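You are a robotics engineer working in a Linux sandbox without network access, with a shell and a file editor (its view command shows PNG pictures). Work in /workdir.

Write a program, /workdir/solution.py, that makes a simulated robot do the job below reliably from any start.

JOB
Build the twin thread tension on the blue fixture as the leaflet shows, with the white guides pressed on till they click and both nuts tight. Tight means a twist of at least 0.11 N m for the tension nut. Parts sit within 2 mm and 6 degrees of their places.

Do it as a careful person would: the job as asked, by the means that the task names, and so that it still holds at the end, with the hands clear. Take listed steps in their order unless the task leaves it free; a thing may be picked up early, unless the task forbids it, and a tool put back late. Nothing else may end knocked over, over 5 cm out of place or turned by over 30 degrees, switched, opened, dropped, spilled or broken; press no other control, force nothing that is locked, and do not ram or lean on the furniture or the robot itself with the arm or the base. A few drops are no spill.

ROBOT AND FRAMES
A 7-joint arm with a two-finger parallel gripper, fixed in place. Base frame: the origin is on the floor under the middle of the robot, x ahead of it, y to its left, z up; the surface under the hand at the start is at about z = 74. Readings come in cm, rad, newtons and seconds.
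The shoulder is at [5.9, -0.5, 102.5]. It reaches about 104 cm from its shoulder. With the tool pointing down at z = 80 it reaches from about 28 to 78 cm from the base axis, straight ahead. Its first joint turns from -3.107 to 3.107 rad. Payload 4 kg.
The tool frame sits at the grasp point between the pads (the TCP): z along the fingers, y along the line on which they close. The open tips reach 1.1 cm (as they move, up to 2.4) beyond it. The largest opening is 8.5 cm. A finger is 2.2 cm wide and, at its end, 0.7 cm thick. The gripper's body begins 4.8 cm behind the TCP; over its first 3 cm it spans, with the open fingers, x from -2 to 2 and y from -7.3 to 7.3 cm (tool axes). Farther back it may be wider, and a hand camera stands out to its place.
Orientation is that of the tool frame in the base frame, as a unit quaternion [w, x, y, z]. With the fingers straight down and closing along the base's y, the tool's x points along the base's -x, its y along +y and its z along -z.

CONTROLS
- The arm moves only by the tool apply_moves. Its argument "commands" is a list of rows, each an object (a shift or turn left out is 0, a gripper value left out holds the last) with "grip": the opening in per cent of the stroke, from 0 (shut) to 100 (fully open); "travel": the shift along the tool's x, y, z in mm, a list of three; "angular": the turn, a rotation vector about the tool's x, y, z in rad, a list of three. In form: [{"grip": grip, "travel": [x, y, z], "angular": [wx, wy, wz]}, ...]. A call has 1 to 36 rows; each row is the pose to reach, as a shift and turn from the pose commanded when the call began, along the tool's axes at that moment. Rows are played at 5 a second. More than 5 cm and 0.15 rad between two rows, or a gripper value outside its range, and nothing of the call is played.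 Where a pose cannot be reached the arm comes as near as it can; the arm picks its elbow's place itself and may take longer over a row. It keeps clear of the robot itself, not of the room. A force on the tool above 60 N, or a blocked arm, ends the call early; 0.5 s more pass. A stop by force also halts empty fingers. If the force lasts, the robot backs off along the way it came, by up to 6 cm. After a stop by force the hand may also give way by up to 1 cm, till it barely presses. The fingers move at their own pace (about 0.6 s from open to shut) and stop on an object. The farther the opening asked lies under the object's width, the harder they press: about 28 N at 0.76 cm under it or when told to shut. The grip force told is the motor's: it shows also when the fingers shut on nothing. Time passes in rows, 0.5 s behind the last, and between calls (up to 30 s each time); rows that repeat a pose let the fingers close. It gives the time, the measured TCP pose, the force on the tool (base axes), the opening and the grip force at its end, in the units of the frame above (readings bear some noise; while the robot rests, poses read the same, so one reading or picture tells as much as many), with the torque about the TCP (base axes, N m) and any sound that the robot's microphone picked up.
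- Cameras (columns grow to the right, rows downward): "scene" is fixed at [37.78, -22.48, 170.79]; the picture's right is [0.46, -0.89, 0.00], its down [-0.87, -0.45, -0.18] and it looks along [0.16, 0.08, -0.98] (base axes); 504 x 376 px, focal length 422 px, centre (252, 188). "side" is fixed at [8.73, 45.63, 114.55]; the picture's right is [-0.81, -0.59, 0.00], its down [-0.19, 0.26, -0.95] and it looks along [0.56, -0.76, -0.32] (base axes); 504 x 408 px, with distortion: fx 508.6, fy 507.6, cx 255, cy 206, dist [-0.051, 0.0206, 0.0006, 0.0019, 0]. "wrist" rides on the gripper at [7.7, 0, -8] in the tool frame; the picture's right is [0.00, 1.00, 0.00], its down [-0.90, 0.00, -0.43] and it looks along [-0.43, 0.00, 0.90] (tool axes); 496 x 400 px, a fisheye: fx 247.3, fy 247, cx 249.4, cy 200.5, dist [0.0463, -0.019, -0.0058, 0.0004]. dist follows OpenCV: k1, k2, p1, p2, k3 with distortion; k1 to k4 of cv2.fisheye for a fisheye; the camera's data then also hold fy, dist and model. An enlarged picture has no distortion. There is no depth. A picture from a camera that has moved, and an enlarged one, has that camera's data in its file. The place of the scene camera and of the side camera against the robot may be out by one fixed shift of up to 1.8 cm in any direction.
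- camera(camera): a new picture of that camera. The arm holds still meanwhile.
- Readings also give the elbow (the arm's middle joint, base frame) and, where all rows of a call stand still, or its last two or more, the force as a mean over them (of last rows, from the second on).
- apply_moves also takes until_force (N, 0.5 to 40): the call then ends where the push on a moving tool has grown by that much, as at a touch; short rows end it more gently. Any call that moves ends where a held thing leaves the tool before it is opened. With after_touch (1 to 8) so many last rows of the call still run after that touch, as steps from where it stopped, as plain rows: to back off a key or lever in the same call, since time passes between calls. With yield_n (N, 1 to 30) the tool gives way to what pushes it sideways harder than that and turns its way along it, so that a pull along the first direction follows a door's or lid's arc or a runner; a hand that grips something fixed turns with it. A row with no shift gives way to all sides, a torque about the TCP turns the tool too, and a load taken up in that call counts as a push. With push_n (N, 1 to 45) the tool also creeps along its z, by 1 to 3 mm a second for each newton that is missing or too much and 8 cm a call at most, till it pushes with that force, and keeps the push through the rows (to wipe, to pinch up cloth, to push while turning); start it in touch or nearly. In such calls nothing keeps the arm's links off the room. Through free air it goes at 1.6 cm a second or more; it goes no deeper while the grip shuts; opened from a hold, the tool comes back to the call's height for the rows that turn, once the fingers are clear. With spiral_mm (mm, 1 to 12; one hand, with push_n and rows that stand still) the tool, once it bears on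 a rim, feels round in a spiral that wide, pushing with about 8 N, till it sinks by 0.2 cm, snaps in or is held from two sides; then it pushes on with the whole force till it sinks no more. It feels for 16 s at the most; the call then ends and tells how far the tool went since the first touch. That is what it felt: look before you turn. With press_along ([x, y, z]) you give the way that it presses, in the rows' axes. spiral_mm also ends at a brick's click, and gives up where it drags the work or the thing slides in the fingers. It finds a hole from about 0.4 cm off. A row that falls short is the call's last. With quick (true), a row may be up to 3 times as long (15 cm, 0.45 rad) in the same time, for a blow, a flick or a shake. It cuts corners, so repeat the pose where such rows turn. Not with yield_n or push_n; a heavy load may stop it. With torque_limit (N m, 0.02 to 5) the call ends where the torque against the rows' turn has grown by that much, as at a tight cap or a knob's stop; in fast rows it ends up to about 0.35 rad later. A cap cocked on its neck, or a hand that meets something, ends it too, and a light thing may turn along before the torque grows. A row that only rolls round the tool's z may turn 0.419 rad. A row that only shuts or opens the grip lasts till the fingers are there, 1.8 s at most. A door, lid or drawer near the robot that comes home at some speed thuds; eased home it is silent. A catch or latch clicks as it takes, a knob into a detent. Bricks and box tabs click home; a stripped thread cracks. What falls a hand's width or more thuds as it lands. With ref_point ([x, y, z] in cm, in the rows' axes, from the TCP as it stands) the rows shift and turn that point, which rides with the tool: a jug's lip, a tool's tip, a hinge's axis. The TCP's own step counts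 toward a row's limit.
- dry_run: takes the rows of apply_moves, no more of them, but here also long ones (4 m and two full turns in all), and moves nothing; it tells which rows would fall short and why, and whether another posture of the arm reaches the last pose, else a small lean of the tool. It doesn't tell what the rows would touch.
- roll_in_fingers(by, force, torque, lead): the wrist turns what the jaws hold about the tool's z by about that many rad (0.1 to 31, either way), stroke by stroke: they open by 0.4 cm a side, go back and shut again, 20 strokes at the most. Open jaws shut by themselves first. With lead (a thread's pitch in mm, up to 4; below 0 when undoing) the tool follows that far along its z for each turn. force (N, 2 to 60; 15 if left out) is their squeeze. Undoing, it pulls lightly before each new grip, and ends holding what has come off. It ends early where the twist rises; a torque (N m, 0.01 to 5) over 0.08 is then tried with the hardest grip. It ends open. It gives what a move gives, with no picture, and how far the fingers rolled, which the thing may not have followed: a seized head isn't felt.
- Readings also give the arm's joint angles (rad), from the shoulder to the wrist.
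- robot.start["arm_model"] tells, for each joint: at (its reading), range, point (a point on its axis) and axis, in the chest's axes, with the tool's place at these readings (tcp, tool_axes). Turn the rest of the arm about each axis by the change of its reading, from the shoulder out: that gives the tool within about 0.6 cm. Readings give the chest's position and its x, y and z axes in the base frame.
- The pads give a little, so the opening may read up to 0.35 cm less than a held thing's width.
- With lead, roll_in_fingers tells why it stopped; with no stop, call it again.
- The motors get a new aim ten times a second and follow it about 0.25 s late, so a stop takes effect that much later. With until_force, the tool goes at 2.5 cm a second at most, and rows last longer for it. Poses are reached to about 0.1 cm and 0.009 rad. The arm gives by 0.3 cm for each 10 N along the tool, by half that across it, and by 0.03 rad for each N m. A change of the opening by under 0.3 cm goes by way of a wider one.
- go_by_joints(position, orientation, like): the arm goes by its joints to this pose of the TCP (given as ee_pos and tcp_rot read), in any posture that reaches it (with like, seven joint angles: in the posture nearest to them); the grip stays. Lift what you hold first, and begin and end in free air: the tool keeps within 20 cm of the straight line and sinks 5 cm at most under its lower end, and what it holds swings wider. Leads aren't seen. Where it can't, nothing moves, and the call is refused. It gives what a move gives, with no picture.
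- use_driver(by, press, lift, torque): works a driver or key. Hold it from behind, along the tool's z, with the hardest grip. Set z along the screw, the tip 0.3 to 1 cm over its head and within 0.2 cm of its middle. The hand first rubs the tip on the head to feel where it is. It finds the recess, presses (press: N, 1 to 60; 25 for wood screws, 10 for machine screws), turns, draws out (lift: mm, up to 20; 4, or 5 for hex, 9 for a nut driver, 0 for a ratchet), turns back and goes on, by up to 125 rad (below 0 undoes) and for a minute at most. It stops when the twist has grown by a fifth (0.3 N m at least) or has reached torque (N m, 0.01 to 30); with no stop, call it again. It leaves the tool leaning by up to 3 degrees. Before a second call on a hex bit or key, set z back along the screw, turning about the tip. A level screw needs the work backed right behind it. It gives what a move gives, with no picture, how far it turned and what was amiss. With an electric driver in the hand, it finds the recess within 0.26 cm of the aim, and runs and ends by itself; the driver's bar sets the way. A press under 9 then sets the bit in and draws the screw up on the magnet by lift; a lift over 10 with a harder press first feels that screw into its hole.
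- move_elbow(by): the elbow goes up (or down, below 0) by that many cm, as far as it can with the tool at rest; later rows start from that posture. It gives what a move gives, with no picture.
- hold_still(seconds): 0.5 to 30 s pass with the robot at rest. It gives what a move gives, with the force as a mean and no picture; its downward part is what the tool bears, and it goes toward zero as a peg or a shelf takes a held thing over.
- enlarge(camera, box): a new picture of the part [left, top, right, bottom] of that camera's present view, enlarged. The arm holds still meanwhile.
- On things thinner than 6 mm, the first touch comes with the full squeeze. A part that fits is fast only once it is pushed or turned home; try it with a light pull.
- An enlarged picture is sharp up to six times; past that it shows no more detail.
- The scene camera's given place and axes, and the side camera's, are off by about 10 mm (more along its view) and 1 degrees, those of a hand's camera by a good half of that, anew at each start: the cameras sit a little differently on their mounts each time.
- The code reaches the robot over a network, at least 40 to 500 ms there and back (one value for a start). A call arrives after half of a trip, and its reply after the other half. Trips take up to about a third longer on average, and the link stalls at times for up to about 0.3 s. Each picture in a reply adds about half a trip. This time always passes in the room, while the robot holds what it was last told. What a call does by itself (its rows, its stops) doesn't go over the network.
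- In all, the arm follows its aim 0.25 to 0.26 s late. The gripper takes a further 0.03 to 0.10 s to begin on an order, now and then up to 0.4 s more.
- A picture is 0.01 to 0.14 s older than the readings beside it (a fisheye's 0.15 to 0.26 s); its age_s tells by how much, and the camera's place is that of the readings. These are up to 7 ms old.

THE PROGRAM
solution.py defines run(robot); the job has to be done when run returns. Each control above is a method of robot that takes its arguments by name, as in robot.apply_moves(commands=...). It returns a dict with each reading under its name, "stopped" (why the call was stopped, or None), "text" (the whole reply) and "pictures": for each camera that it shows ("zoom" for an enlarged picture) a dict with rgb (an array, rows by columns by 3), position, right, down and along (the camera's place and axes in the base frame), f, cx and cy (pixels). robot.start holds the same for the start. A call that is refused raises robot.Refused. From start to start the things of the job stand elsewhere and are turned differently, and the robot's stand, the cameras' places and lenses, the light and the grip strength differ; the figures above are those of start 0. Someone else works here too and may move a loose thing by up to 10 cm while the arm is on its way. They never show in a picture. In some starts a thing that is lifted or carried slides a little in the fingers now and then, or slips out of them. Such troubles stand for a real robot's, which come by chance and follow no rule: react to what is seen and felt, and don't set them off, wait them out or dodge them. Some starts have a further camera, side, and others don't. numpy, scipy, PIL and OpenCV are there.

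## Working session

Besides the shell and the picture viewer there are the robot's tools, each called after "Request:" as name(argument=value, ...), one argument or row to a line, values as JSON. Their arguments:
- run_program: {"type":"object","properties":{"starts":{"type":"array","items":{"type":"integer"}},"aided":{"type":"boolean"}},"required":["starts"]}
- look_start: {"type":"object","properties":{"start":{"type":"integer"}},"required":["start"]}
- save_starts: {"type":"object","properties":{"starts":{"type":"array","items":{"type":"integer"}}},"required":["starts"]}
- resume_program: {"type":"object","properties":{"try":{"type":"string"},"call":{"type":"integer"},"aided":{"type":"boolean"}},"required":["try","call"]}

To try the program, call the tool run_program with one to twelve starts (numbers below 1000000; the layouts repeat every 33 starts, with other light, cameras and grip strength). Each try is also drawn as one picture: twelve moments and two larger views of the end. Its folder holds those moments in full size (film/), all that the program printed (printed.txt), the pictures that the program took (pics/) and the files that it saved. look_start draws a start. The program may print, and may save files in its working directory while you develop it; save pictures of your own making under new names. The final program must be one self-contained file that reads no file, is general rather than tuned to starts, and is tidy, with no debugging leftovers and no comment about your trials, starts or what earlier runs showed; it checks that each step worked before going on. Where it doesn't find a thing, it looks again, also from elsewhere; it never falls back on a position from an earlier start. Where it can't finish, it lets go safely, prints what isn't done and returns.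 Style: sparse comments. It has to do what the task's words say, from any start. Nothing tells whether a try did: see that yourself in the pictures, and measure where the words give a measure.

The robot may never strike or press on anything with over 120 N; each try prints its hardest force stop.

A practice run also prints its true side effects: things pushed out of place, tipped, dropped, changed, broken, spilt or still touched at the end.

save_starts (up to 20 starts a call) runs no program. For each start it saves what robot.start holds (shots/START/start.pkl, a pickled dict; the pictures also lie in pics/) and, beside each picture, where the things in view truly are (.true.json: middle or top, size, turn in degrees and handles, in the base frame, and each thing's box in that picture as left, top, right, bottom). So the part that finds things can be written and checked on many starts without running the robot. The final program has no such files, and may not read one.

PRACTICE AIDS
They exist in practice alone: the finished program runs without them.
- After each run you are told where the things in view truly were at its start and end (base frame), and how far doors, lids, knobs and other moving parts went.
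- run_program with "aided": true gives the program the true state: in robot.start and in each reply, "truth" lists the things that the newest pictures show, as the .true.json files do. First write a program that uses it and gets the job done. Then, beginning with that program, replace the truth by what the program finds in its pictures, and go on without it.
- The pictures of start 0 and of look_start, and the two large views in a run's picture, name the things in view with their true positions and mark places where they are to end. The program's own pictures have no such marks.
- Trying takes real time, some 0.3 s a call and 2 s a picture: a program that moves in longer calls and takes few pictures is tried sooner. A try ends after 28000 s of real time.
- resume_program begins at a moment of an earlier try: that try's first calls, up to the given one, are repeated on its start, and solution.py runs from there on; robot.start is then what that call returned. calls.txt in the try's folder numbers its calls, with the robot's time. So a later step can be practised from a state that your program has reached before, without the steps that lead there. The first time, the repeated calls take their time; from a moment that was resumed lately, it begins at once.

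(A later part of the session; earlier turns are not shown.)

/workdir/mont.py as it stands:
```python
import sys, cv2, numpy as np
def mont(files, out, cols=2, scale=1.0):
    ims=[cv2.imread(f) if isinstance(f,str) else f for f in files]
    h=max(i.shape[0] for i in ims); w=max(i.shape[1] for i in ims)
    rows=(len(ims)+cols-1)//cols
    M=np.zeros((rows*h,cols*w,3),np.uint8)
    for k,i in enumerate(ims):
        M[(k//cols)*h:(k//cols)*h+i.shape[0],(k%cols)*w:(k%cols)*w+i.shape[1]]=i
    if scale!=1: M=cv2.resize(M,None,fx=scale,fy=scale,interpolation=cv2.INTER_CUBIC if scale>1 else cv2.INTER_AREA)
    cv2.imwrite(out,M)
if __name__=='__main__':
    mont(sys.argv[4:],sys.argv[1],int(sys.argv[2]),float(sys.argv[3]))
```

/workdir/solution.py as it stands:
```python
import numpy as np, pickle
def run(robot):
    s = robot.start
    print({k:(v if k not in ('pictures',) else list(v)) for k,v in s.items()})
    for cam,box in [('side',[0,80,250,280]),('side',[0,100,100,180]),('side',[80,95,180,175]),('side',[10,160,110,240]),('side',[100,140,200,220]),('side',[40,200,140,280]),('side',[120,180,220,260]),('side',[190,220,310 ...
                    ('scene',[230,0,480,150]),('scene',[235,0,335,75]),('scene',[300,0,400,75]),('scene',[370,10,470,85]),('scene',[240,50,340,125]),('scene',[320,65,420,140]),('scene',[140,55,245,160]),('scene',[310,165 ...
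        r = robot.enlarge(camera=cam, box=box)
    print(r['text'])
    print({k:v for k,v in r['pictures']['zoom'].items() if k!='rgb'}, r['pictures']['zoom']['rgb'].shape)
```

View /workdir/tmp/a.png

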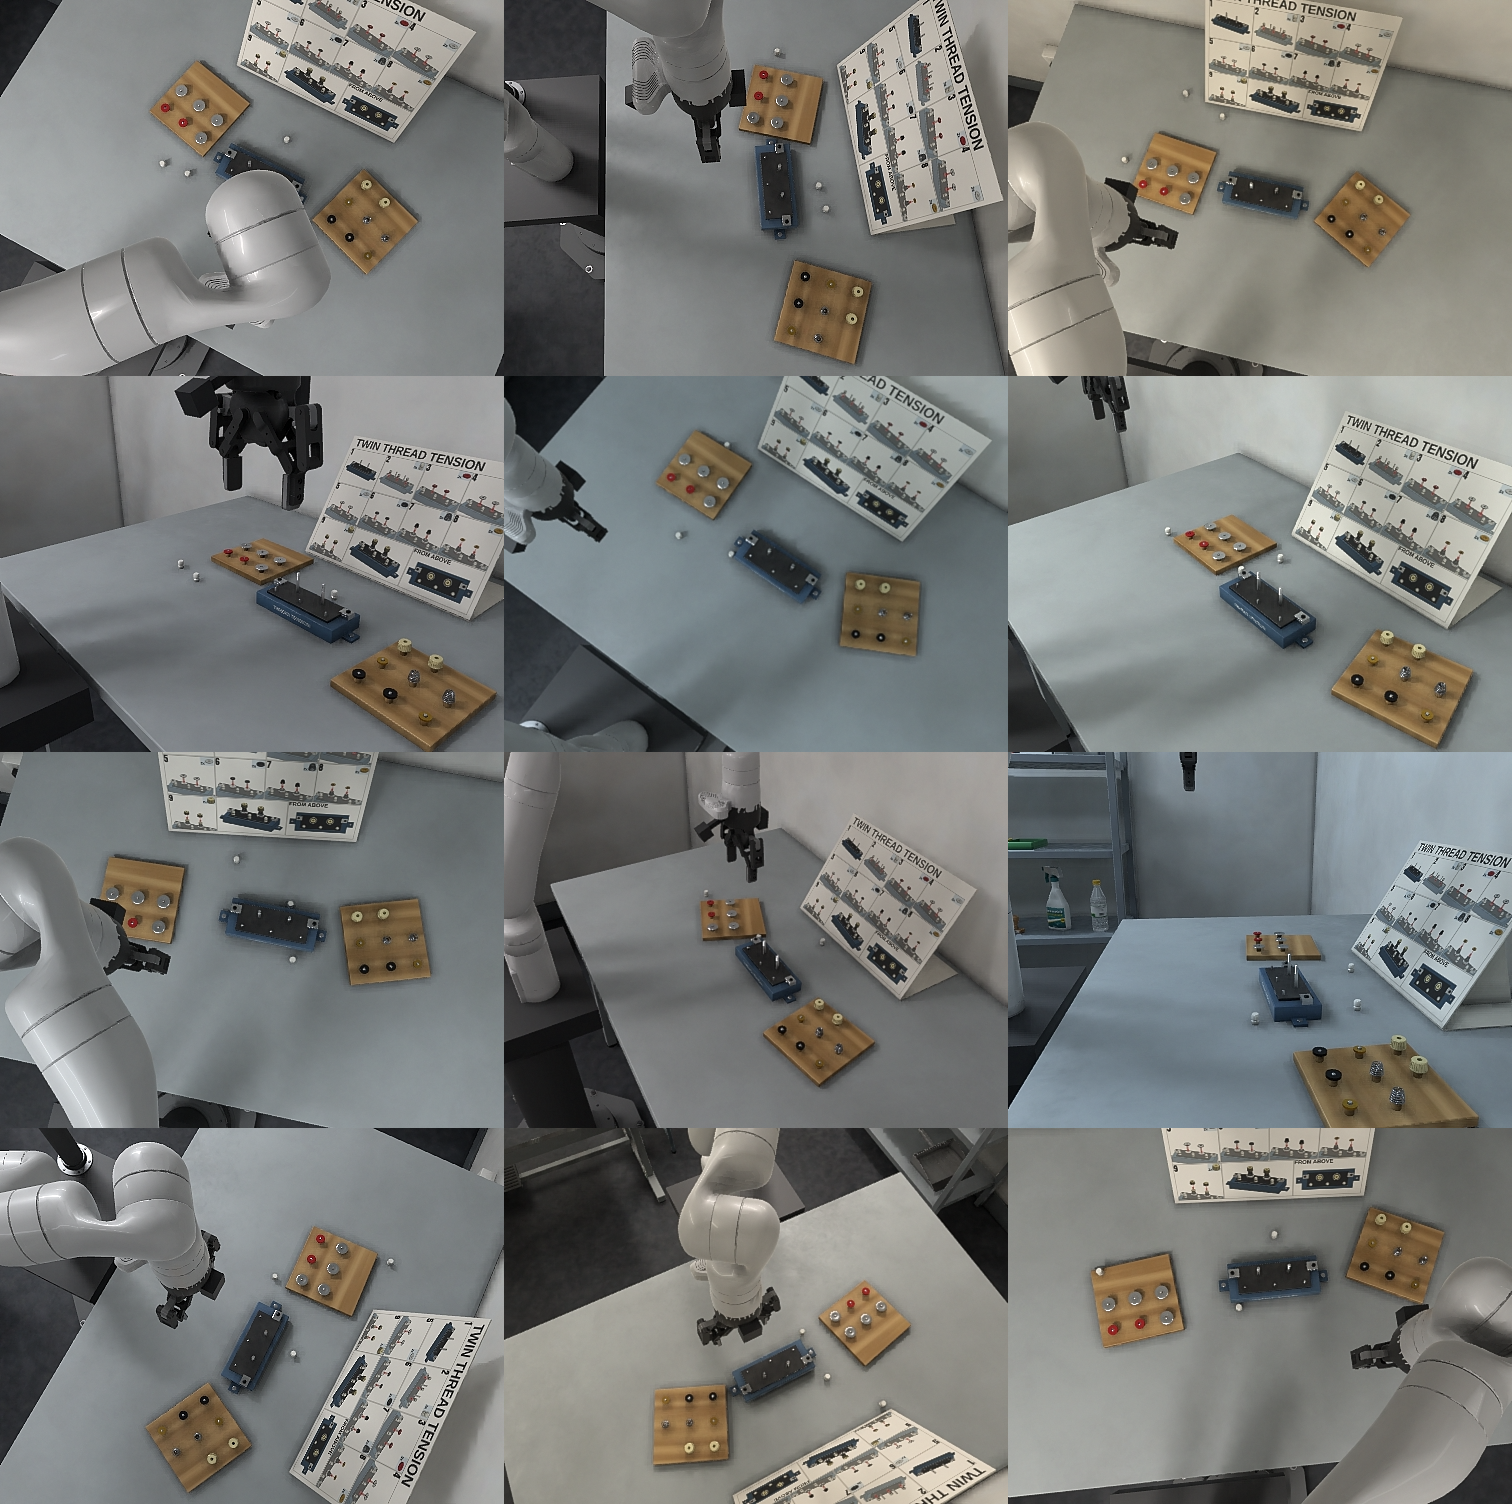

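View /workdir/tmp/b.png

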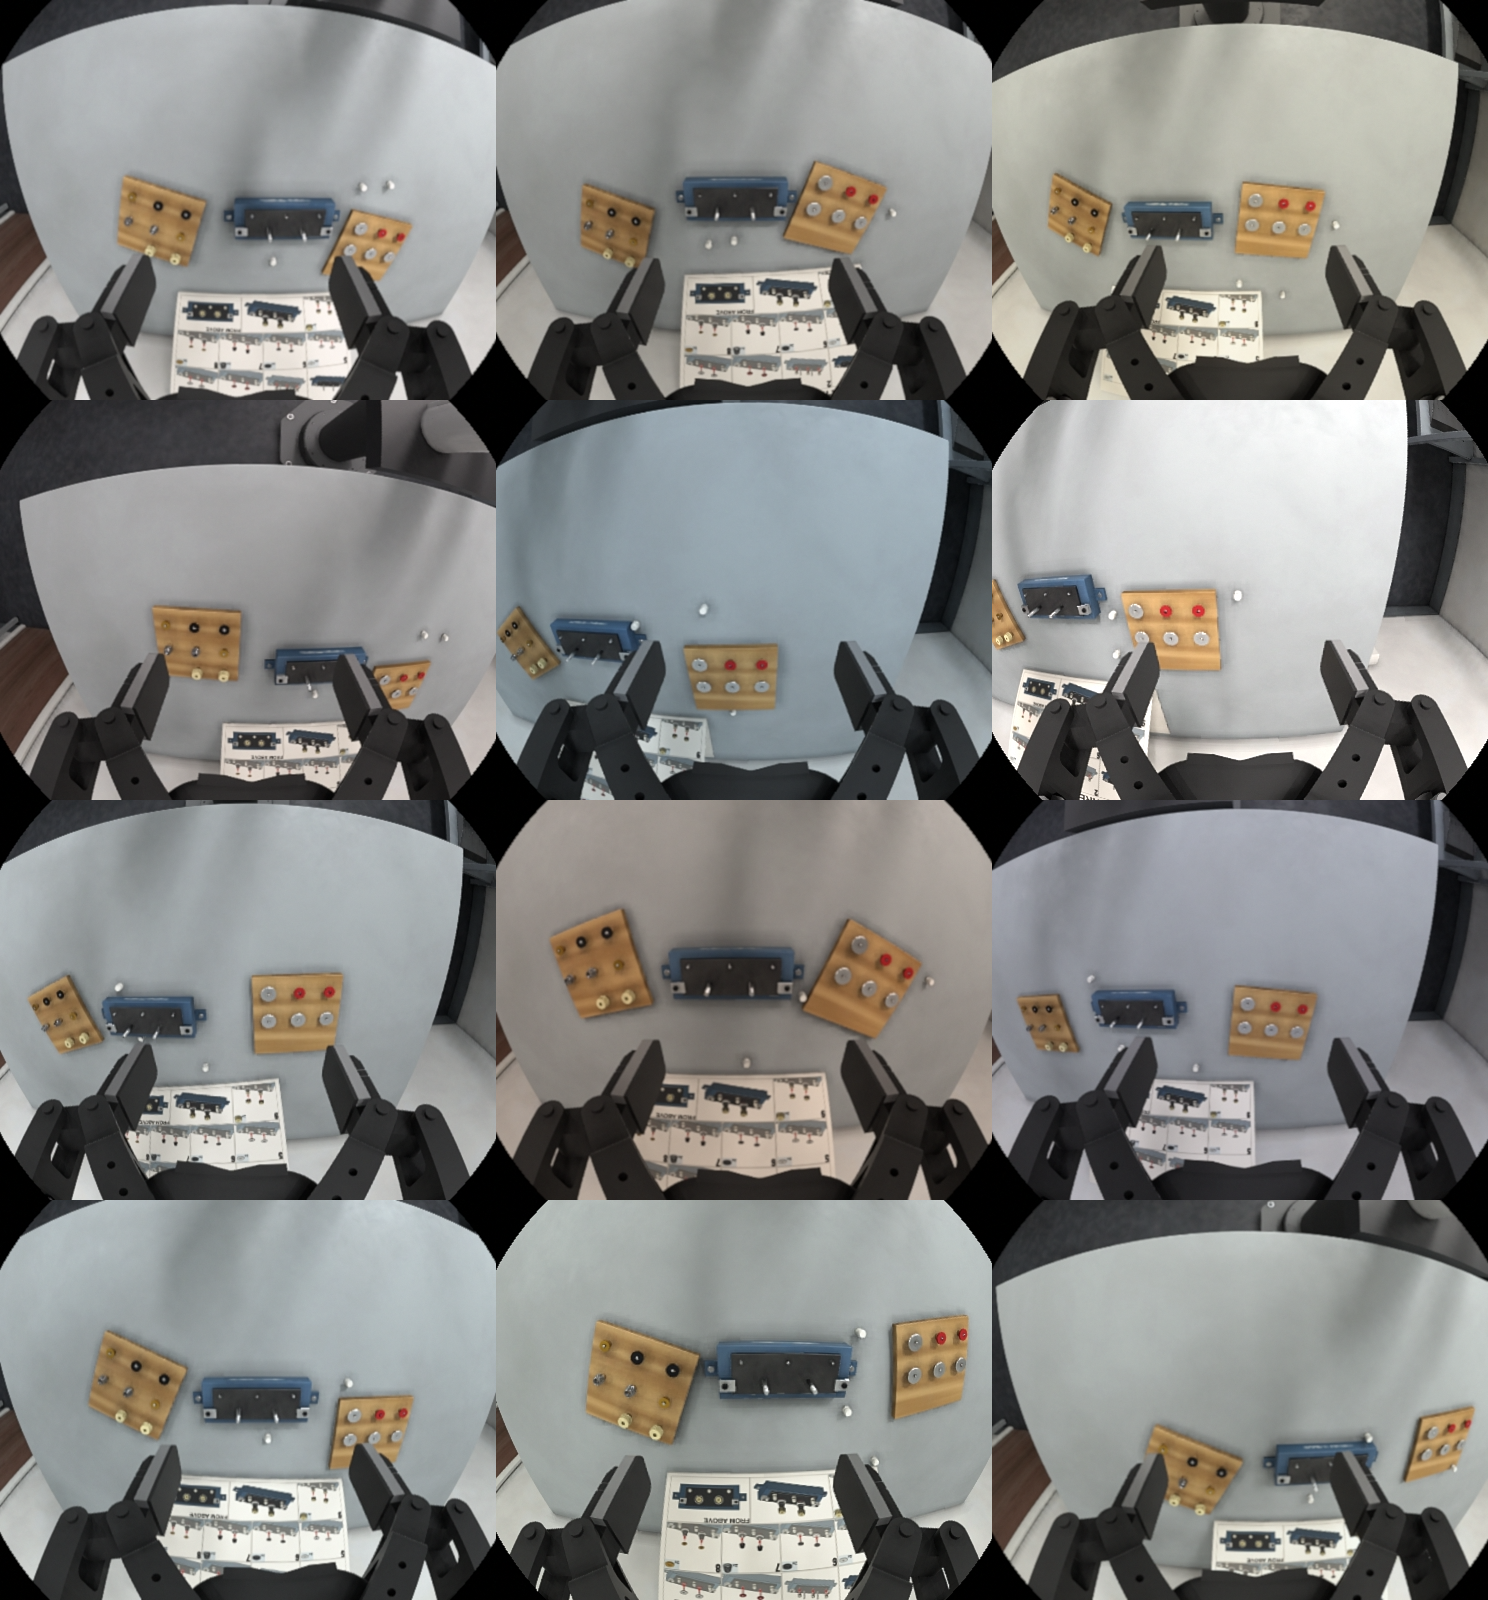

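```bash
cd /workdir; python3 - <<'EOF'
import json,glob
for i in range(12):
    T={}
    for f in glob.glob(f'shots/{i}/pics/*.true.json'):
        for t in json.load(open(f))['things']:
            T[(t['name'],tuple(t['centre']))]=t
    print(i,len(T),'guides',[(k[1],t['tilt']) for k,t in T.items() if 'guide' in k[0]])
    print('    felt',[(k[1],t['yaw']) for k,t in T.items() if 'felt' in k[0]],'nut',[(k[1],t['yaw']) for k,t in T.items() if 'nut' in k[0]], set((t['name'],tuple(t['size'])) for t in T.values()) if i<2 else '')
EOF
cat > lib0.py <<'EOF'
import numpy as np, pickle
from scipy.spatial.transform import Rotation as Rot
def quat(q): return Rot.from_quat([q[1],q[2],q[3],q[0]])
def down(yaw=0.0, pitch=0.0):
    return Rot.from_euler('z',yaw)*Rot.from_matrix(np.diag([-1.,1,-1]))*Rot.from_euler('y',pitch)
class A:
    def __init__(s,robot):
        s.r=robot; s.last=robot.start; s.log=[]
    def call(s,name,**k):
        r=getattr(s.r,name)(**k)
        if 'ee_pos' in r: s.last=r
        s.log.append((name,k,{a:b for a,b in r.items() if a!='pictures'},{c:{a:b for a,b in p.items() if a!='rgb'} for c,p in r.get('pictures',{}).items()}))
        return r
    @property
    def p(s): return np.array(s.last['ee_pos'])
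    @property
    def R(s): return quat(s.last['tcp_rot'])
    def go(s,p,R=None,grip=None,step=3.0,astep=0.12,hold=0,**k):
        R=R or s.R
        d=s.R.inv().apply(np.array(p)-s.p); w=(s.R.inv()*R).as_rotvec()
        n=max(1,int(np.ceil(max(np.linalg.norm(d)/step,np.linalg.norm(w)/astep))))
        rows=[dict(travel=list(d*10*min(i,n)/n),angular=list(w*min(i,n)/n)) for i in range(1,n+1+hold)]
        if grip is not None:
            for r in rows: r['grip']=grip
        return s.call('apply_moves',commands=rows,**k)
    def save(s): pickle.dump(s.log,open('log.pkl','wb'))
EOF
cat lib0.py > solution.py; cat >> solution.py <<'EOF'
def run(robot):
    a=A(robot)
    r=a.go([56,-16,95],down())
    print(r['text'], list(r['pictures']), list(r))
    r=a.call('camera',camera='wrist'); print(r['text'],list(r))
    r=a.go([56,-16,88],down(),hold=2); print(r['text'])
    r=a.call('camera',camera='wrist')
    r=a.call('enlarge',camera='wrist',box=[125,100,375,300]); print(r['text'],{k:v for k,v in r['pictures']['zoom'].items() if k!='rgb'})
    r=a.call('enlarge',camera='wrist',box=[150,150,250,230]); print(r['text'],{k:v for k,v in r['pictures']['zoom'].items() if k!='rgb'})
    r=a.call('enlarge',camera='wrist',box=[250,150,350,230]); print(r['text'],{k:v for k,v in r['pictures']['zoom'].items() if k!='rgb'})
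    for g in (50,30,15,0):
        r=a.go(a.p,grip=g,hold=2); print(g,r['text'])
        r=a.call('enlarge',camera='wrist',box=[175,160,325,280])
    for p in ([61,6,86],[57,-40,86]):
        r=a.go([a.p[0],a.p[1],90],down(),grip=100)
        r=a.go([p[0],p[1],90],down())
        r=a.go(p,down()); print(r['text'])
        r=a.call('camera',camera='wrist')
        r=a.call('enlarge',camera='wrist',box=[125,100,375,300])
        r=a.call('enlarge',camera='wrist',box=[190,150,310,246])
    r=a.call('hold_still',seconds=1); print(r['text'],list(r))
    a.save()
EOF
```

```text
0 16 guides [((49.0, 6.6, 74.9), 0), ((49.6, 0.3, 74.9), 0), ((67.3, -16.5, 74.9), 0)]
    felt [((59.5, 6.7, 76.6), -104.0), ((60.8, 12.1, 76.6), -104.0)] nut [((63.5, -42.6, 77.1), -109.0)] {('tension spring', (1.8, 1.7, 1.4)), ('thread guide', (1.3, 1.3, 1.8)), ('tension disc', (2.8, 2.7, 0.3)), ('tension nut', (2.2, 2.2, 1.4)), ('spring cup', (2.0, 1.9, 0.5)), ('stop washer', (1.7, 1.6, 0.3)), ('felt washer', (2.1, 2.0, 0.4))}
1 16 guides [((66.0, -10.5, 74.9), 0), ((67.0, -15.9, 74.9), 0), ((59.8, 23.9, 74.9), 0)]
    felt [((54.2, 11.8, 76.6), -107.0), ((55.9, 17.2, 76.6), -107.0)] nut [((69.2, -39.4, 77.1), -110.0)] {('tension spring', (1.8, 1.7, 1.4)), ('thread guide', (1.3, 1.3, 1.8)), ('tension disc', (2.8, 2.7, 0.3)), ('tension nut', (2.2, 2.2, 1.4)), ('spring cup', (2.0, 1.9, 0.5)), ('stop washer', (1.7, 1.6, 0.3)), ('felt washer', (2.1, 2.0, 0.4))}
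2 16 guides [((84.1, 16.2, 74.9), 0), ((62.7, 26.5, 74.9), 0), ((79.8, 5.0, 74.9), 0)]
    felt [((56.7, 14.0, 76.6), -96.0), ((57.3, 19.6, 76.6), -96.0)] nut [((66.1, -37.8, 77.1), -119.0)] 
3 16 guides [((50.7, 12.7, 74.9), 0), ((65.4, -19.5, 74.9), 0), ((49.4, 5.1, 74.9), 0)]
    felt [((60.9, 2.7, 76.6), -89.0), ((60.9, 8.3, 76.6), -89.0)] nut [((57.0, -45.8, 77.1), -93.0)] 
4 16 guides [((49.3, 18.4, 74.9), 0), ((52.7, 5.5, 74.9), 0), ((74.7, 22.5, 74.9), 0)]
    felt [((59.8, 22.5, 76.6), -88.0), ((59.6, 28.1, 76.6), -88.0)] nut [((65.8, -27.9, 77.1), -63.0)] 
5 16 guides [((60.3, 2.6, 74.9), 0), ((56.7, 26.1, 74.9), 0), ((69.6, 0.8, 74.9), 0)]
    felt [((58.7, 14.0, 76.6), -90.0), ((58.7, 19.6, 76.6), -90.0)] nut [((67.2, -36.3, 77.1), -75.0)] 
6 16 guides [((54.9, -20.6, 74.9), 0), ((66.6, -17.9, 74.9), 0), ((74.2, -4.4, 74.9), 0)]
    felt [((55.6, 14.2, 76.6), -87.0), ((55.3, 19.8, 76.6), -87.0)] nut [((68.0, -37.5, 77.1), -73.0)] 
7 16 guides [((57.0, 17.2, 74.9), 0), ((60.5, -8.4, 74.9), 0), ((74.6, -17.6, 74.9), 0)]
    felt [((53.1, 5.0, 76.6), -112.0), ((55.2, 10.2, 76.6), -112.0)] nut [((60.7, -43.0, 77.1), -79.0)] 
8 16 guides [((49.2, -9.6, 74.9), 0), ((67.5, -6.3, 74.9), 0), ((72.6, 12.2, 74.9), 0)]
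    felt [((55.0, 30.0, 76.6), -96.0), ((55.5, 35.6, 76.6), -96.0)] nut [((67.4, -29.2, 77.1), -88.0)] 
9 16 guides [((76.2, 27.9, 74.9), 0), ((64.9, -2.6, 74.9), 0), ((53.0, 12.0, 74.9), 0)]
    felt [((58.9, 19.4, 76.6), -88.0), ((58.7, 25.0, 76.6), -88.0)] nut [((59.0, -31.2, 77.1), -118.0)] 
10 16 guides [((50.6, 1.3, 74.9), 0), ((63.6, 1.1, 74.9), 0), ((75.1, 9.7, 74.9), 0)]
    felt [((49.8, 16.0, 76.6), -77.0), ((48.5, 21.5, 76.6), -77.0)] nut [((63.9, -35.4, 77.1), -112.0)] 
11 16 guides [((51.1, -7.2, 74.9), 0), ((61.4, 21.3, 76.3), 0), ((66.4, -16.3, 74.9), 0)]
    felt [((49.3, 13.5, 76.6), -83.0), ((48.6, 19.0, 76.6), -83.0)] nut [((64.3, -44.3, 77.1), -116.0)] 
```

Request:
run_program(
  starts=[0],
  aided=true,
)

```text
start 0: the program ran to its end; ended at 26 s after 28 calls; force stops 0; side effects: none; picture: runs/003_start0/film.png
truly, at the start (base frame, cm): felt washer middle [59.5, 6.7, 76.6], turned -104.0 degrees; felt washer middle [60.8, 12.1, 76.6], turned -104.0 degrees; tension disc middle [63.6, -0.1, 76.6], turned -104.0 degrees; tension disc middle [64.9, 5.4, 76.6], turned -104.0 degrees; tension disc middle [66.2, 10.8, 76.6], turned -104.0 degrees; tension disc middle [58.2, 1.2, 76.6], turned -104.0 degrees; spring cup middle [52.9, -38.9, 76.6], turned -109.0 degrees; spring cup middle [54.8, -33.6, 76.6], turned -109.0 degrees; tension spring middle [56.4, -46.1, 77.1], turned -109.0 degrees; tension spring middle [58.2, -40.8, 77.1], turned -109.0 degrees; stop washer middle [60.1, -35.5, 76.5], turned -109.0 degrees; stop washer middle [51.1, -44.2, 76.5], turned -109.0 degrees; thread guide middle [49.0, 6.6, 74.9], turned -50.0 degrees; thread guide middle [49.6, 0.3, 74.9], turned -4.0 degrees; thread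 guide middle [67.3, -16.5, 74.9], turned -156.0 degrees; tension nut middle [63.5, -42.6, 77.1], turned -109.0 degrees
truly, at the end (base frame, cm): felt washer middle [59.5, 6.7, 76.6], turned -104.0 degrees; felt washer middle [60.8, 12.1, 76.6], turned -104.0 degrees; tension disc middle [63.6, -0.1, 76.6], turned -104.0 degrees; tension disc middle [64.9, 5.4, 76.6], turned -104.0 degrees; tension disc middle [66.2, 10.8, 76.6], turned -104.0 degrees; tension disc middle [58.2, 1.2, 76.6], turned -104.0 degrees; spring cup middle [52.9, -38.9, 76.6], turned -109.0 degrees; spring cup middle [54.8, -33.6, 76.6], turned -109.0 degrees; tension spring middle [56.4, -46.1, 77.1], turned -109.0 degrees; tension spring middle [58.2, -40.8, 77.1], turned -109.0 degrees; stop washer middle [60.1, -35.5, 76.5], turned -109.0 degrees; stop washer middle [51.1, -44.2, 76.5], turned -109.0 degrees; thread guide middle [49.0, 6.6, 74.9], turned -50.0 degrees; thread guide middle [49.6, 0.3, 74.9], turned -4.0 degrees; thread guide middle [67.3, -16.5, 74.9], turned -156.0 degrees; tension nut middle [63.5, -42.6, 77.1], turned -109.0 degrees
3]
joints allow a turn about the tool's z of: [1.047, -6.283]
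chest position: [0.0, 0.01, 102.48]
chest axes: [[1.0, 0.0, 0.0], [0.0, 1.0, 0.0], [0.0, 0.0, 1.0]]
15 time_s: 9.4
ee_pos: [55.9, -16.03, 88.04]
tcp_rot: [0.0, 0.0, 1.0, 0.0]
ft_force: [-0.4, 0.4, -0.5]
mean force: [0.07, -0.12, 0.22]
torque: [-0.01, 0.0, -0.02]
grip_width: 1.33
finger_force: 0.0
joint angles: [-0.049, 0.684, 0.449, 1.485, -0.323, 1.045, -2.571]
elbow: [32.59, -1.84, 134.73]
joints allow a turn about the tool's z of: [1.047, -6.283]
chest position: [0.0, 0.01, 102.48]
chest axes: [[1.0, 0.0, 0.0], [0.0, 1.0, 0.0], [0.0, 0.0, 1.0]]
0 time_s: 11.0
ee_pos: [55.9, -16.03, 88.04]
tcp_rot: [0.0, 0.0, 1.0, 0.0]
ft_force: [-0.2, 0.2, 0.2]
mean force: [0.11, -0.2, 0.13]
torque: [0.01, -0.02, 0.0]
grip_width: 0.0
finger_force: 21.1
joint angles: [-0.049, 0.684, 0.449, 1.485, -0.323, 1.045, -2.571]
elbow: [32.59, -1.84, 134.73]
joints allow a turn about the tool's z of: [1.047, -6.283]
chest position: [0.0, 0.01, 102.48]
chest axes: [[1.0, 0.0, 0.0], [0.0, 1.0, 0.0], [0.0, 0.0, 1.0]]
time_s: 15.6
ee_pos: [61.03, 6.05, 86.06]
tcp_rot: [-0.001, 0.001, 1.0, 0.004]
ft_force: [1.3, -0.4, -0.4]
torque: [0.0, 0.03, 0.03]
grip_width: 8.51
finger_force: 0.0
joint angles: [0.384, 0.782, 0.513, 1.386, -0.41, 1.08, -2.944]
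elbow: [34.1, 10.62, 132.04]
joints allow a turn about the tool's z of: [0.524, -6.283]
chest position: [0.0, 0.01, 102.48]
chest axes: [[1.0, 0.0, 0.0], [0.0, 1.0, 0.0], [0.0, 0.0, 1.0]]
time_s: 23.6
ee_pos: [56.95, -40.05, 85.95]
tcp_rot: [-0.001, 0.001, 1.0, 0.0]
ft_force: [0.0, 0.5, 0.8]
torque: [0.0, -0.01, 0.02]
grip_width: 8.51
finger_force: 0.0
joint angles: [-0.473, 1.002, 0.525, 0.909, -0.45, 1.325, -2.251]
elbow: [37.43, -16.73, 125.02]
joints allow a turn about the tool's z of: [0.873, -5.934]
chest position: [0.0, 0.01, 102.48]
chest axes: [[1.0, 0.0, 0.0], [0.0, 1.0, 0.0], [0.0, 0.0, 1.0]]
time_s: 25.7
ee_pos: [56.96, -40.04, 85.94]
tcp_rot: [-0.001, 0.001, 1.0, 0.0]
ft_force: [0.0, 0.1, 0.2]
mean force: [-0.1, 0.21, -0.01]
torque: [0.04, 0.0, 0.03]
grip_width: 8.51
finger_force: 0.1
joint angles: [-0.473, 1.002, 0.525, 0.909, -0.45, 1.325, -2.251]
elbow: [37.33, -16.87, 124.91]
chest position: [0.0, 0.01, 102.48]
chest axes: [[1.0, 0.0, 0.0], [0.0, 1.0, 0.0], [0.0, 0.0, 1.0]] ['stopped', 'text', 'time_s', 'ee_pos', 'tcp_rot', 'ft_force', 'mean force', 'torque', 'grip_width', 'finger_force', 'joint angles', 'elbow', 'chest position', 'chest axes', 'truth', 'pictures']
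```

```bash
cd /workdir; R=runs/003_start0; head -c 3500 $R/printed.txt; ls $R $R/pics | grep -v json | tr '\n' ' '; cat $R/calls.txt | tr '\n' ';'
```

```text
time_s: 2.2
ee_pos: [56.08, -15.83, 94.86]
tcp_rot: [-0.001, 0.001, 1.0, 0.0]
ft_force: [0.4, 0.5, -0.4]
torque: [0.03, 0.0, -0.02]
grip_width: 8.51
finger_force: 0.1
joint angles: [-0.037, 0.613, 0.469, 1.375, -0.278, 1.222, -2.615]
elbow: [30.3, -1.59, 136.39]
joints allow a turn about the tool's z of: [0.873, -6.283]
chest position: [0.0, 0.01, 102.48]
chest axes: [[1.0, 0.0, 0.0], [0.0, 1.0, 0.0], [0.0, 0.0, 1.0]] [] ['stopped', 'text', 'time_s', 'ee_pos', 'tcp_rot', 'ft_force', 'torque', 'grip_width', 'finger_force', 'joint angles', 'elbow', "joints allow a turn about the tool's z of", 'chest position', 'chest axes', 'truth', 'pictures']
taken ['stopped', 'text', 'taken', 'truth', 'pictures']
time_s: 4.0
ee_pos: [55.89, -16.03, 88.01]
tcp_rot: [0.0, 0.0, 1.0, 0.0]
ft_force: [0.4, 0.6, 0.8]
mean force: [0.16, 0.01, -0.45]
torque: [0.02, 0.0, -0.01]
grip_width: 8.51
finger_force: 0.1
joint angles: [-0.049, 0.684, 0.449, 1.485, -0.323, 1.045, -2.569]
elbow: [33.18, -1.96, 135.13]
joints allow a turn about the tool's z of: [1.047, -6.283]
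chest position: [0.0, 0.01, 102.48]
chest axes: [[1.0, 0.0, 0.0], [0.0, 1.0, 0.0], [0.0, 0.0, 1.0]]
1.73 times; it has an f, cx and cy of its own {'position': array([ 48.23, -16.07,  96.  ]), 'right': array([7.0e-04, 1.0e+00, 1.4e-03]), 'down': array([ 0.9036, -0.0012,  0.4286]), 'along': array([ 4.286e-01,  9.000e-04, -9.036e-01]), 'f': 428.4, 'cx': 246.5, 'cy': 248.9, 'age_s': 0.206}
4.67 times; it has an f, cx and cy of its own {'position': array([ 48.23, -16.08,  96.01]), 'right': array([7.0e-04, 1.0e+00, 1.4e-03]), 'down': array([ 0.9035, -0.0012,  0.4287]), 'along': array([ 4.287e-01,  8.000e-04, -9.035e-01]), 'f': 1153.7, 'cx': 492.8, 'cy': 300.7, 'age_s': 0.209}
4.66 times; it has an f, cx and cy of its own {'position': array([ 48.23, -16.08,  96.01]), 'right': array([7.0e-04, 1.0e+00, 1.4e-03]), 'down': array([ 0.9035, -0.0012,  0.4288]), 'along': array([ 4.288e-01,  9.000e-04, -9.035e-01]), 'f': 1152.3, 'cx': -3.2, 'cy': 300.4, 'age_s': 0.211}
50 time_s: 6.2
ee_pos: [55.9, -16.03, 88.04]
tcp_rot: [0.0, 0.0, 1.0, 0.0]
ft_force: [0.2, 0.0, -0.1]
mean force: [0.02, -0.16, 0.13]
torque: [0.02, 0.01, 0.02]
grip_width: 4.33
finger_force: 0.1
joint angles: [-0.049, 0.684, 0.449, 1.485, -0.323, 1.045, -2.571]
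elbow: [32.59, -1.84, 134.73]
joints allow a turn about the tool's z of: [1.047, -6.283]
chest position: [0.0, 0.01, 102.48]
chest axes: [[1.0, 0.0, 0.0], [0.0, 1.0, 0.0], [0.0, 0.0, 1.0]]
30 time_s: 7.8
ee_pos: [55.9, -16.03, 88.04]
tcp_rot: [0.0, 0.0, 1.0, 0.0]
ft_force: [0.6, 0.0, 0.4]
mean force: [0.07, -0.12, -0.24]
torque: [-0.01, -0.02, -0.04]
grip_width: 2.53
finger_force: 0.0
joint angles: [-0.049, 0.684, 0.449, 1.485, -0.323, 1.045, -2.571]
elbow: [32.59, -1.84, 134.73]
joints allow a turn about the tool's z of: [1.047, -6.283]
chest position: [0.0, 0.01, 102.48]
chest axes: [[1.0, 0.0, 0.0], [0.0, 1.0, 0.0], [0.0, 0.0, 1.0]]
15 time_s: 9.4
ee_pos: [55.9, -16.03, 88.04]
tcp_rot: [0.0, 0.0, 1.0, 0.0]
ft_force: [-0.4, 0.4, -0.5]
mean force: [0.07, -0.12, 0.22]
torque: [-0.01, 0.0, -0.02]
grip_width: 1.33
finger_force: 0.0
joint angles: [-0.049, 0.684, 0.449, 1.485, -0.323, 1.045, -2.571]
elbow: [32.59, -1.84, 134.73]
joints allow a turn about the tool's z of: [1.047, -6.283]
chest position: [0.0, 0.01, 102.48]
chest axes: [[1.0, 0.0, 0.0], [0.0, 1.0, 0.0], [0.0, 0.0, 1.0]]
0 time_s: 11.0
ee_pos: [55.9, -16.03, 88.04]
tcp_rot: [0.0, 0.0, 1.0, 0.0]
ft_force: [-0.2, 0.2, 0.2]
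mean force: [runs/003_start0: calls.txt film film.png log.pkl pics printed.txt solution.py  runs/003_start0/pics: 000_scene.png 000_side.png 000_wrist.png 002_wrist.png 004_wrist.png 005_zoom.png 006_zoom.png 007_zoom.png 010_zoom.png 012_zoom.png 014_zoom.png 016_zoom.png 021_wrist.png 022_zoom.png 023_zoom.png 028_wrist.png 029_zoom.png 030_zoom.png 1 2.2 s apply_moves;2 2.3 s camera;3 4.0 s apply_moves;4 4.1 s camera;5 4.2 s enlarge;6 4.4 s enlarge;7 4.6 s enlarge;8 6.2 s apply_moves;9 6.3 s enlarge;10 7.8 s apply_moves;11 7.9 s enlarge;12 9.4 s apply_moves;13 9.5 s enlarge;14 11.0 s apply_moves;15 11.1 s enlarge;16 12.4 s apply_moves;17 14.6 s apply_moves;18 15.6 s apply_moves;19 15.8 s camera;20 15.9 s enlarge;21 16.1 s enlarge;22 17.2 s apply_moves;23 21.7 s apply_moves;24 23.6 s apply_moves;25 23.7 s camera;26 23.9 s enlarge;27 24.0 s enlarge;28 25.7 s hold_still;
```

```bash
cd /workdir; P=runs/003_start0/pics; python3 mont.py tmp/a.png 3 1 $P/004_wrist.png $P/00[567]_zoom.png $P/01[0246]_zoom.png $P/02[23]_zoom.png $P/029_zoom.png $P/030_zoom.png
```

```text
(no output)
```

View /workdir/tmp/a.png

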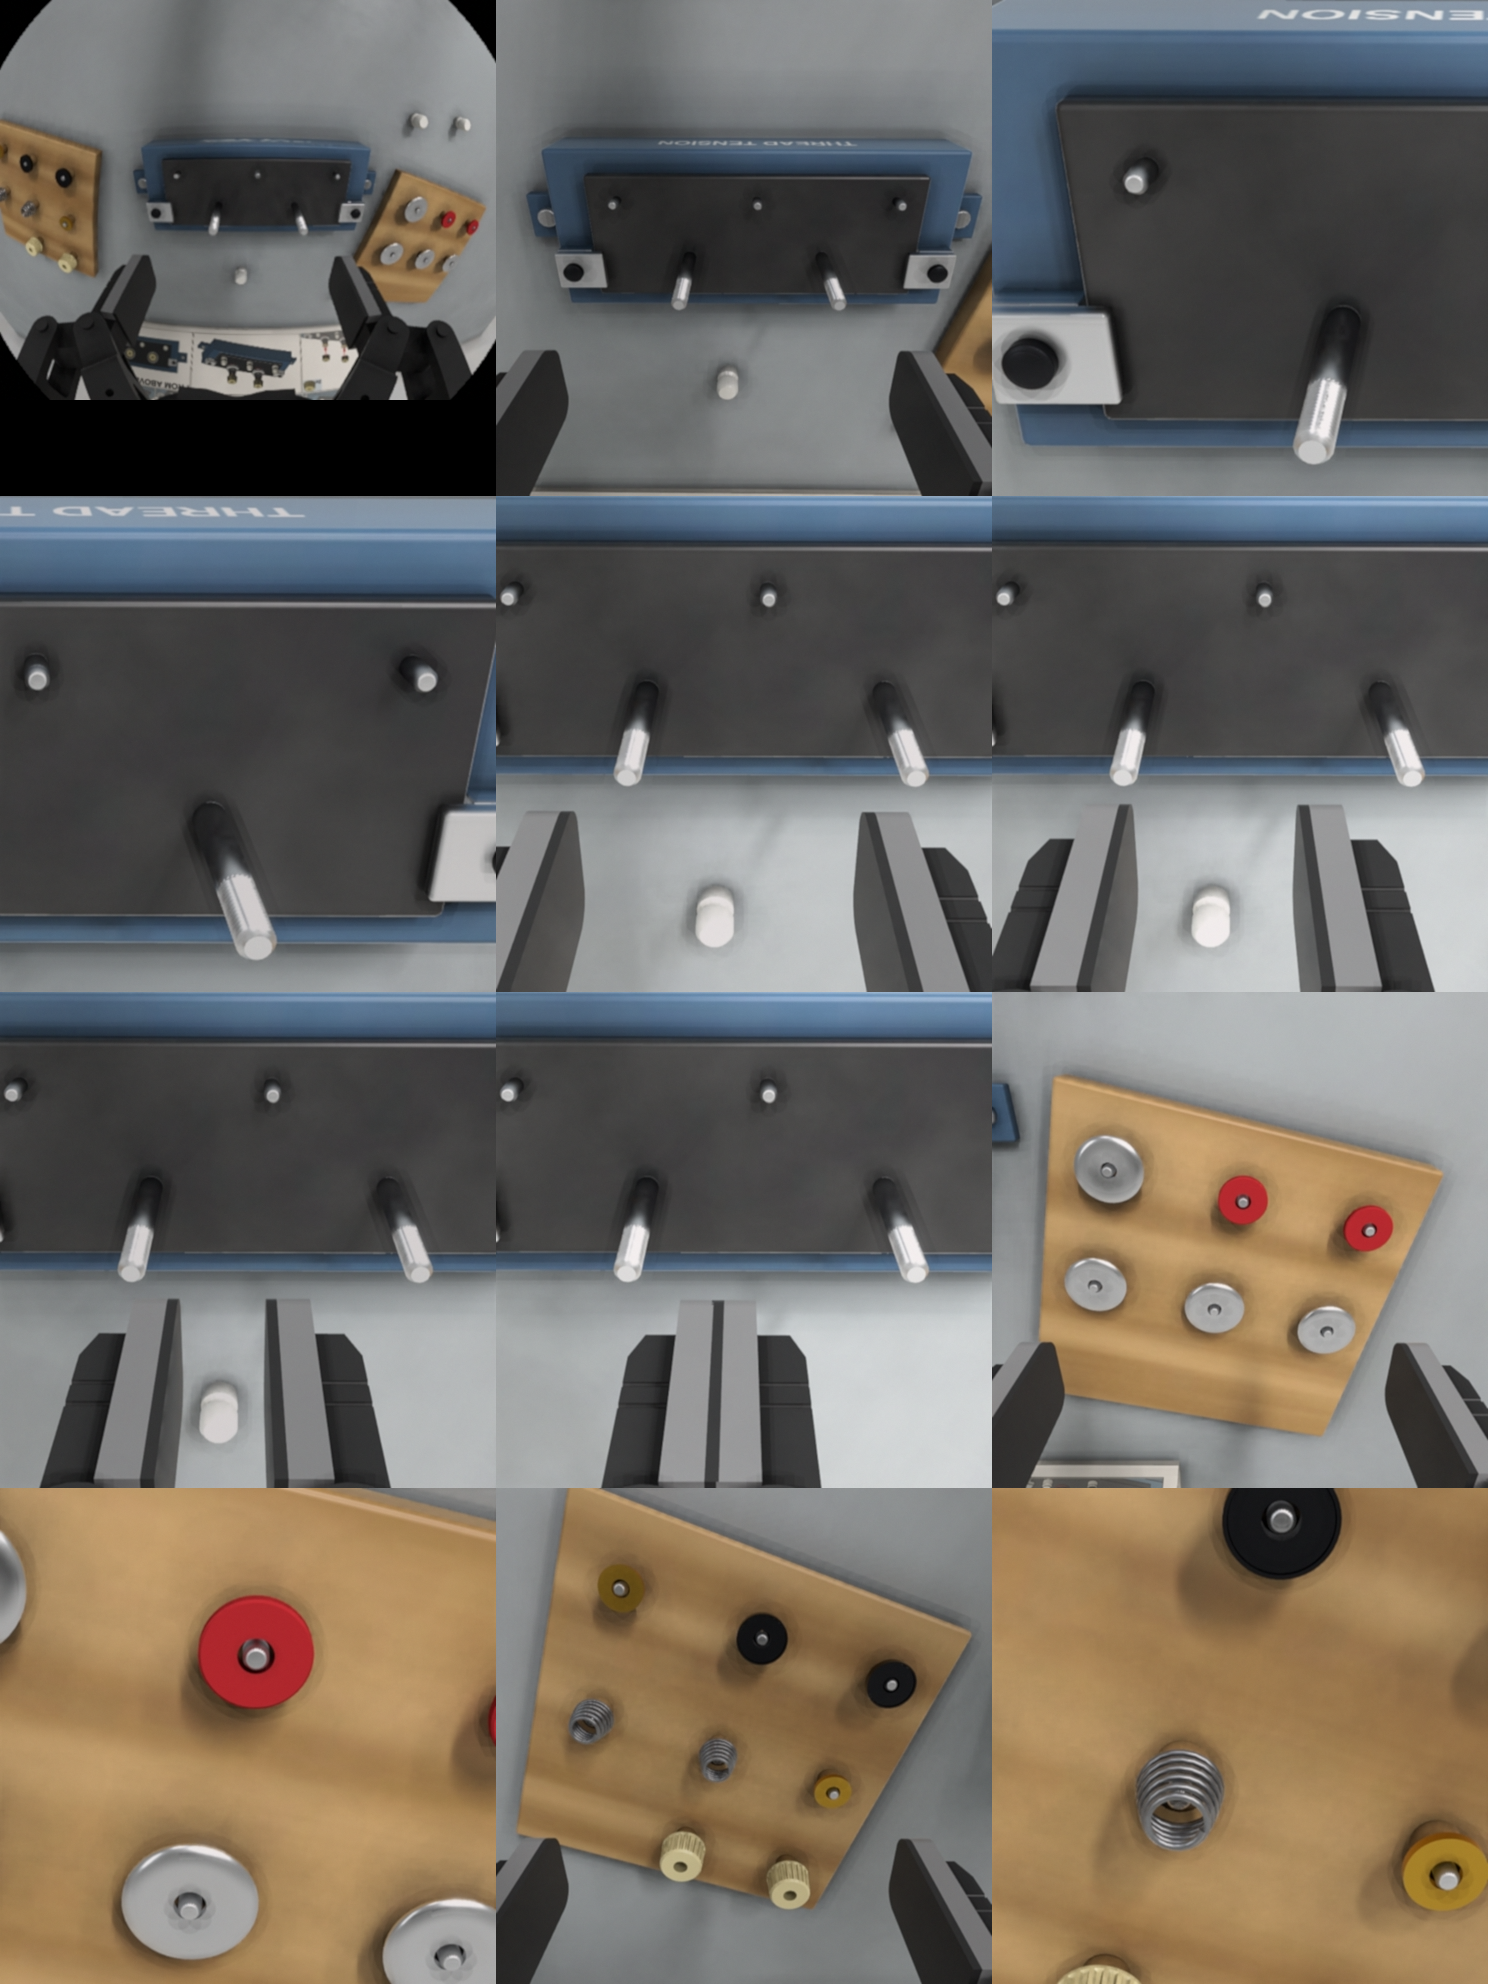

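```bash
cd /workdir; cat > lib0.py <<'EOF'
import numpy as np, pickle
from scipy.spatial.transform import Rotation as Rot
np.set_printoptions(precision=3,suppress=True,linewidth=150)
def quat(q): return Rot.from_quat([q[1],q[2],q[3],q[0]])
def down(yaw=0.0, pitch=0.0, roll=0.0):
    return Rot.from_euler('z',yaw)*Rot.from_matrix(np.diag([-1.,1,-1]))*Rot.from_euler('y',pitch)*Rot.from_euler('x',roll)
class A:
    def __init__(s,robot):
        s.r=robot; s.last=robot.start; s.log=[]; s.sync()
    def sync(s): s.cp=s.p; s.cR=s.R
    def call(s,name,**k):
        r=getattr(s.r,name)(**k)
        if 'ee_pos' in r: s.last=r
        s.log.append((name,k,{a:b for a,b in r.items() if a!='pictures'},{c:dict(p) for c,p in r.get('pictures',{}).items()}))
        return r
    @property
    def p(s): return np.array(s.last['ee_pos'])
    @property
    def R(s): return quat(s.last['tcp_rot'])
    def go(s,p=None,R=None,grip=None,step=3.0,astep=0.12,hold=0,**k):
        R=s.cR if R is None else R
        p=s.cp if p is None else np.array(p,float)
        d=s.cR.inv().apply(p-s.cp); w=(s.cR.inv()*R).as_rotvec()
        n=max(1,int(np.ceil(max(np.linalg.norm(d)/step,np.linalg.norm(w)/astep))))
        rows=[dict(travel=list(d*10*min(i,n)/n),angular=list(w*min(i,n)/n)) for i in range(1,n+1+hold)]
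        if grip is not None:
            for r in rows: r['grip']=grip
        r=s.call('apply_moves',commands=rows,**k)
        s.cp=p; s.cR=R
        print('t',r['time_s'],'p',s.p,'err',s.p-p,(s.R*R.inv()).as_rotvec(),'F',r.get('mean force',r['ft_force']),'w',r['grip_width'],r['finger_force'],r['stopped'] or '', [l for l in r['text'].split('\n') if l.split(':')[0] not in ('time_s','ee_pos','tcp_rot','ft_force','mean force','torque','grip_width','finger_force','joint angles','elbow',"joints allow a turn about the tool's z of",'chest position','chest axes')])
        if r['stopped'] or 'push_n' in k: s.sync()
        return r
    def zoom(s,P,half,cam='wrist'):
        import cv2
        if cam=='wrist':
            c=s.cR.inv().apply(np.array(P)-s.cp)-np.array([7.7,0,-8])
            v=np.array([[0,1,0],[-.9026,0,-.4305],[-.4305,0,.9026]])@c
            th=np.arctan2(np.hypot(v[0],v[1]),v[2]); r=th*(1+.0463*th**2-.019*th**4)*247.2
            u=np.array([249.4,200.5])+r*v[:2]/max(1e-9,np.hypot(*v[:2]))
        else:
            q=s.r.start['pictures'][cam]; c=np.array(P)-q['position']
            u=np.array([q['cx'],q['cy']])+q['f']*np.array([c@q['right'],c@q['down']])/(c@q['along'])
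        return s.call('enlarge',camera=cam,box=[int(u[0]-half),int(u[1]-half),int(u[0]+half),int(u[1]+half)])
    def save(s): pickle.dump(s.log,open('log.pkl','wb'))
EOF
cat lib0.py > solution.py; cat >> solution.py <<'EOF'
def run(robot):
    a=A(robot)
    C=np.array([58,-15.5,79.])
    a.go([56,-16,95],down())
    a.go(hold=1); a.go(hold=3)
    for d in ([.1,0,0],[.1,0,0],[0,.1,0],[0,-.05,0],[0,0,-.1],[-.03,0,0],[0,0,.03],[1,0,0],[-1,0,0],[0,1,0],[0,0,-2]):
        a.go(a.cp+d)
    for yaw,pitch,roll,dist,off in [(0,0,0,9,0),(0,0,0,6,4),(0,0,0,12,-2),(.6,0,0,8,2),(1.2,0,0,8,2),(1.8,0,0,8,2),(-.4,0,0,8,2),(0,.4,0,9,1),(0,-.4,0,9,3),(0,0,.4,10,2),(0,0,-.4,10,2),(.8,-.35,0,9,3)]:
        R=down(yaw,pitch,roll)
        p=C-R.apply([off,0,dist])
        a.go(p,R,hold=1)
        a.call('camera',camera='wrist')
        a.zoom(C,110)
        for q in ([56.3,-21.5,78],[56.3,-15.2,78],[56.3,-9,78],[59.5,-18.3,80],[59.5,-12,80]):
            try: a.zoom(q,42)
            except robot.Refused as e: print(e)
    a.save()
EOF
```

```text
(no output)
```

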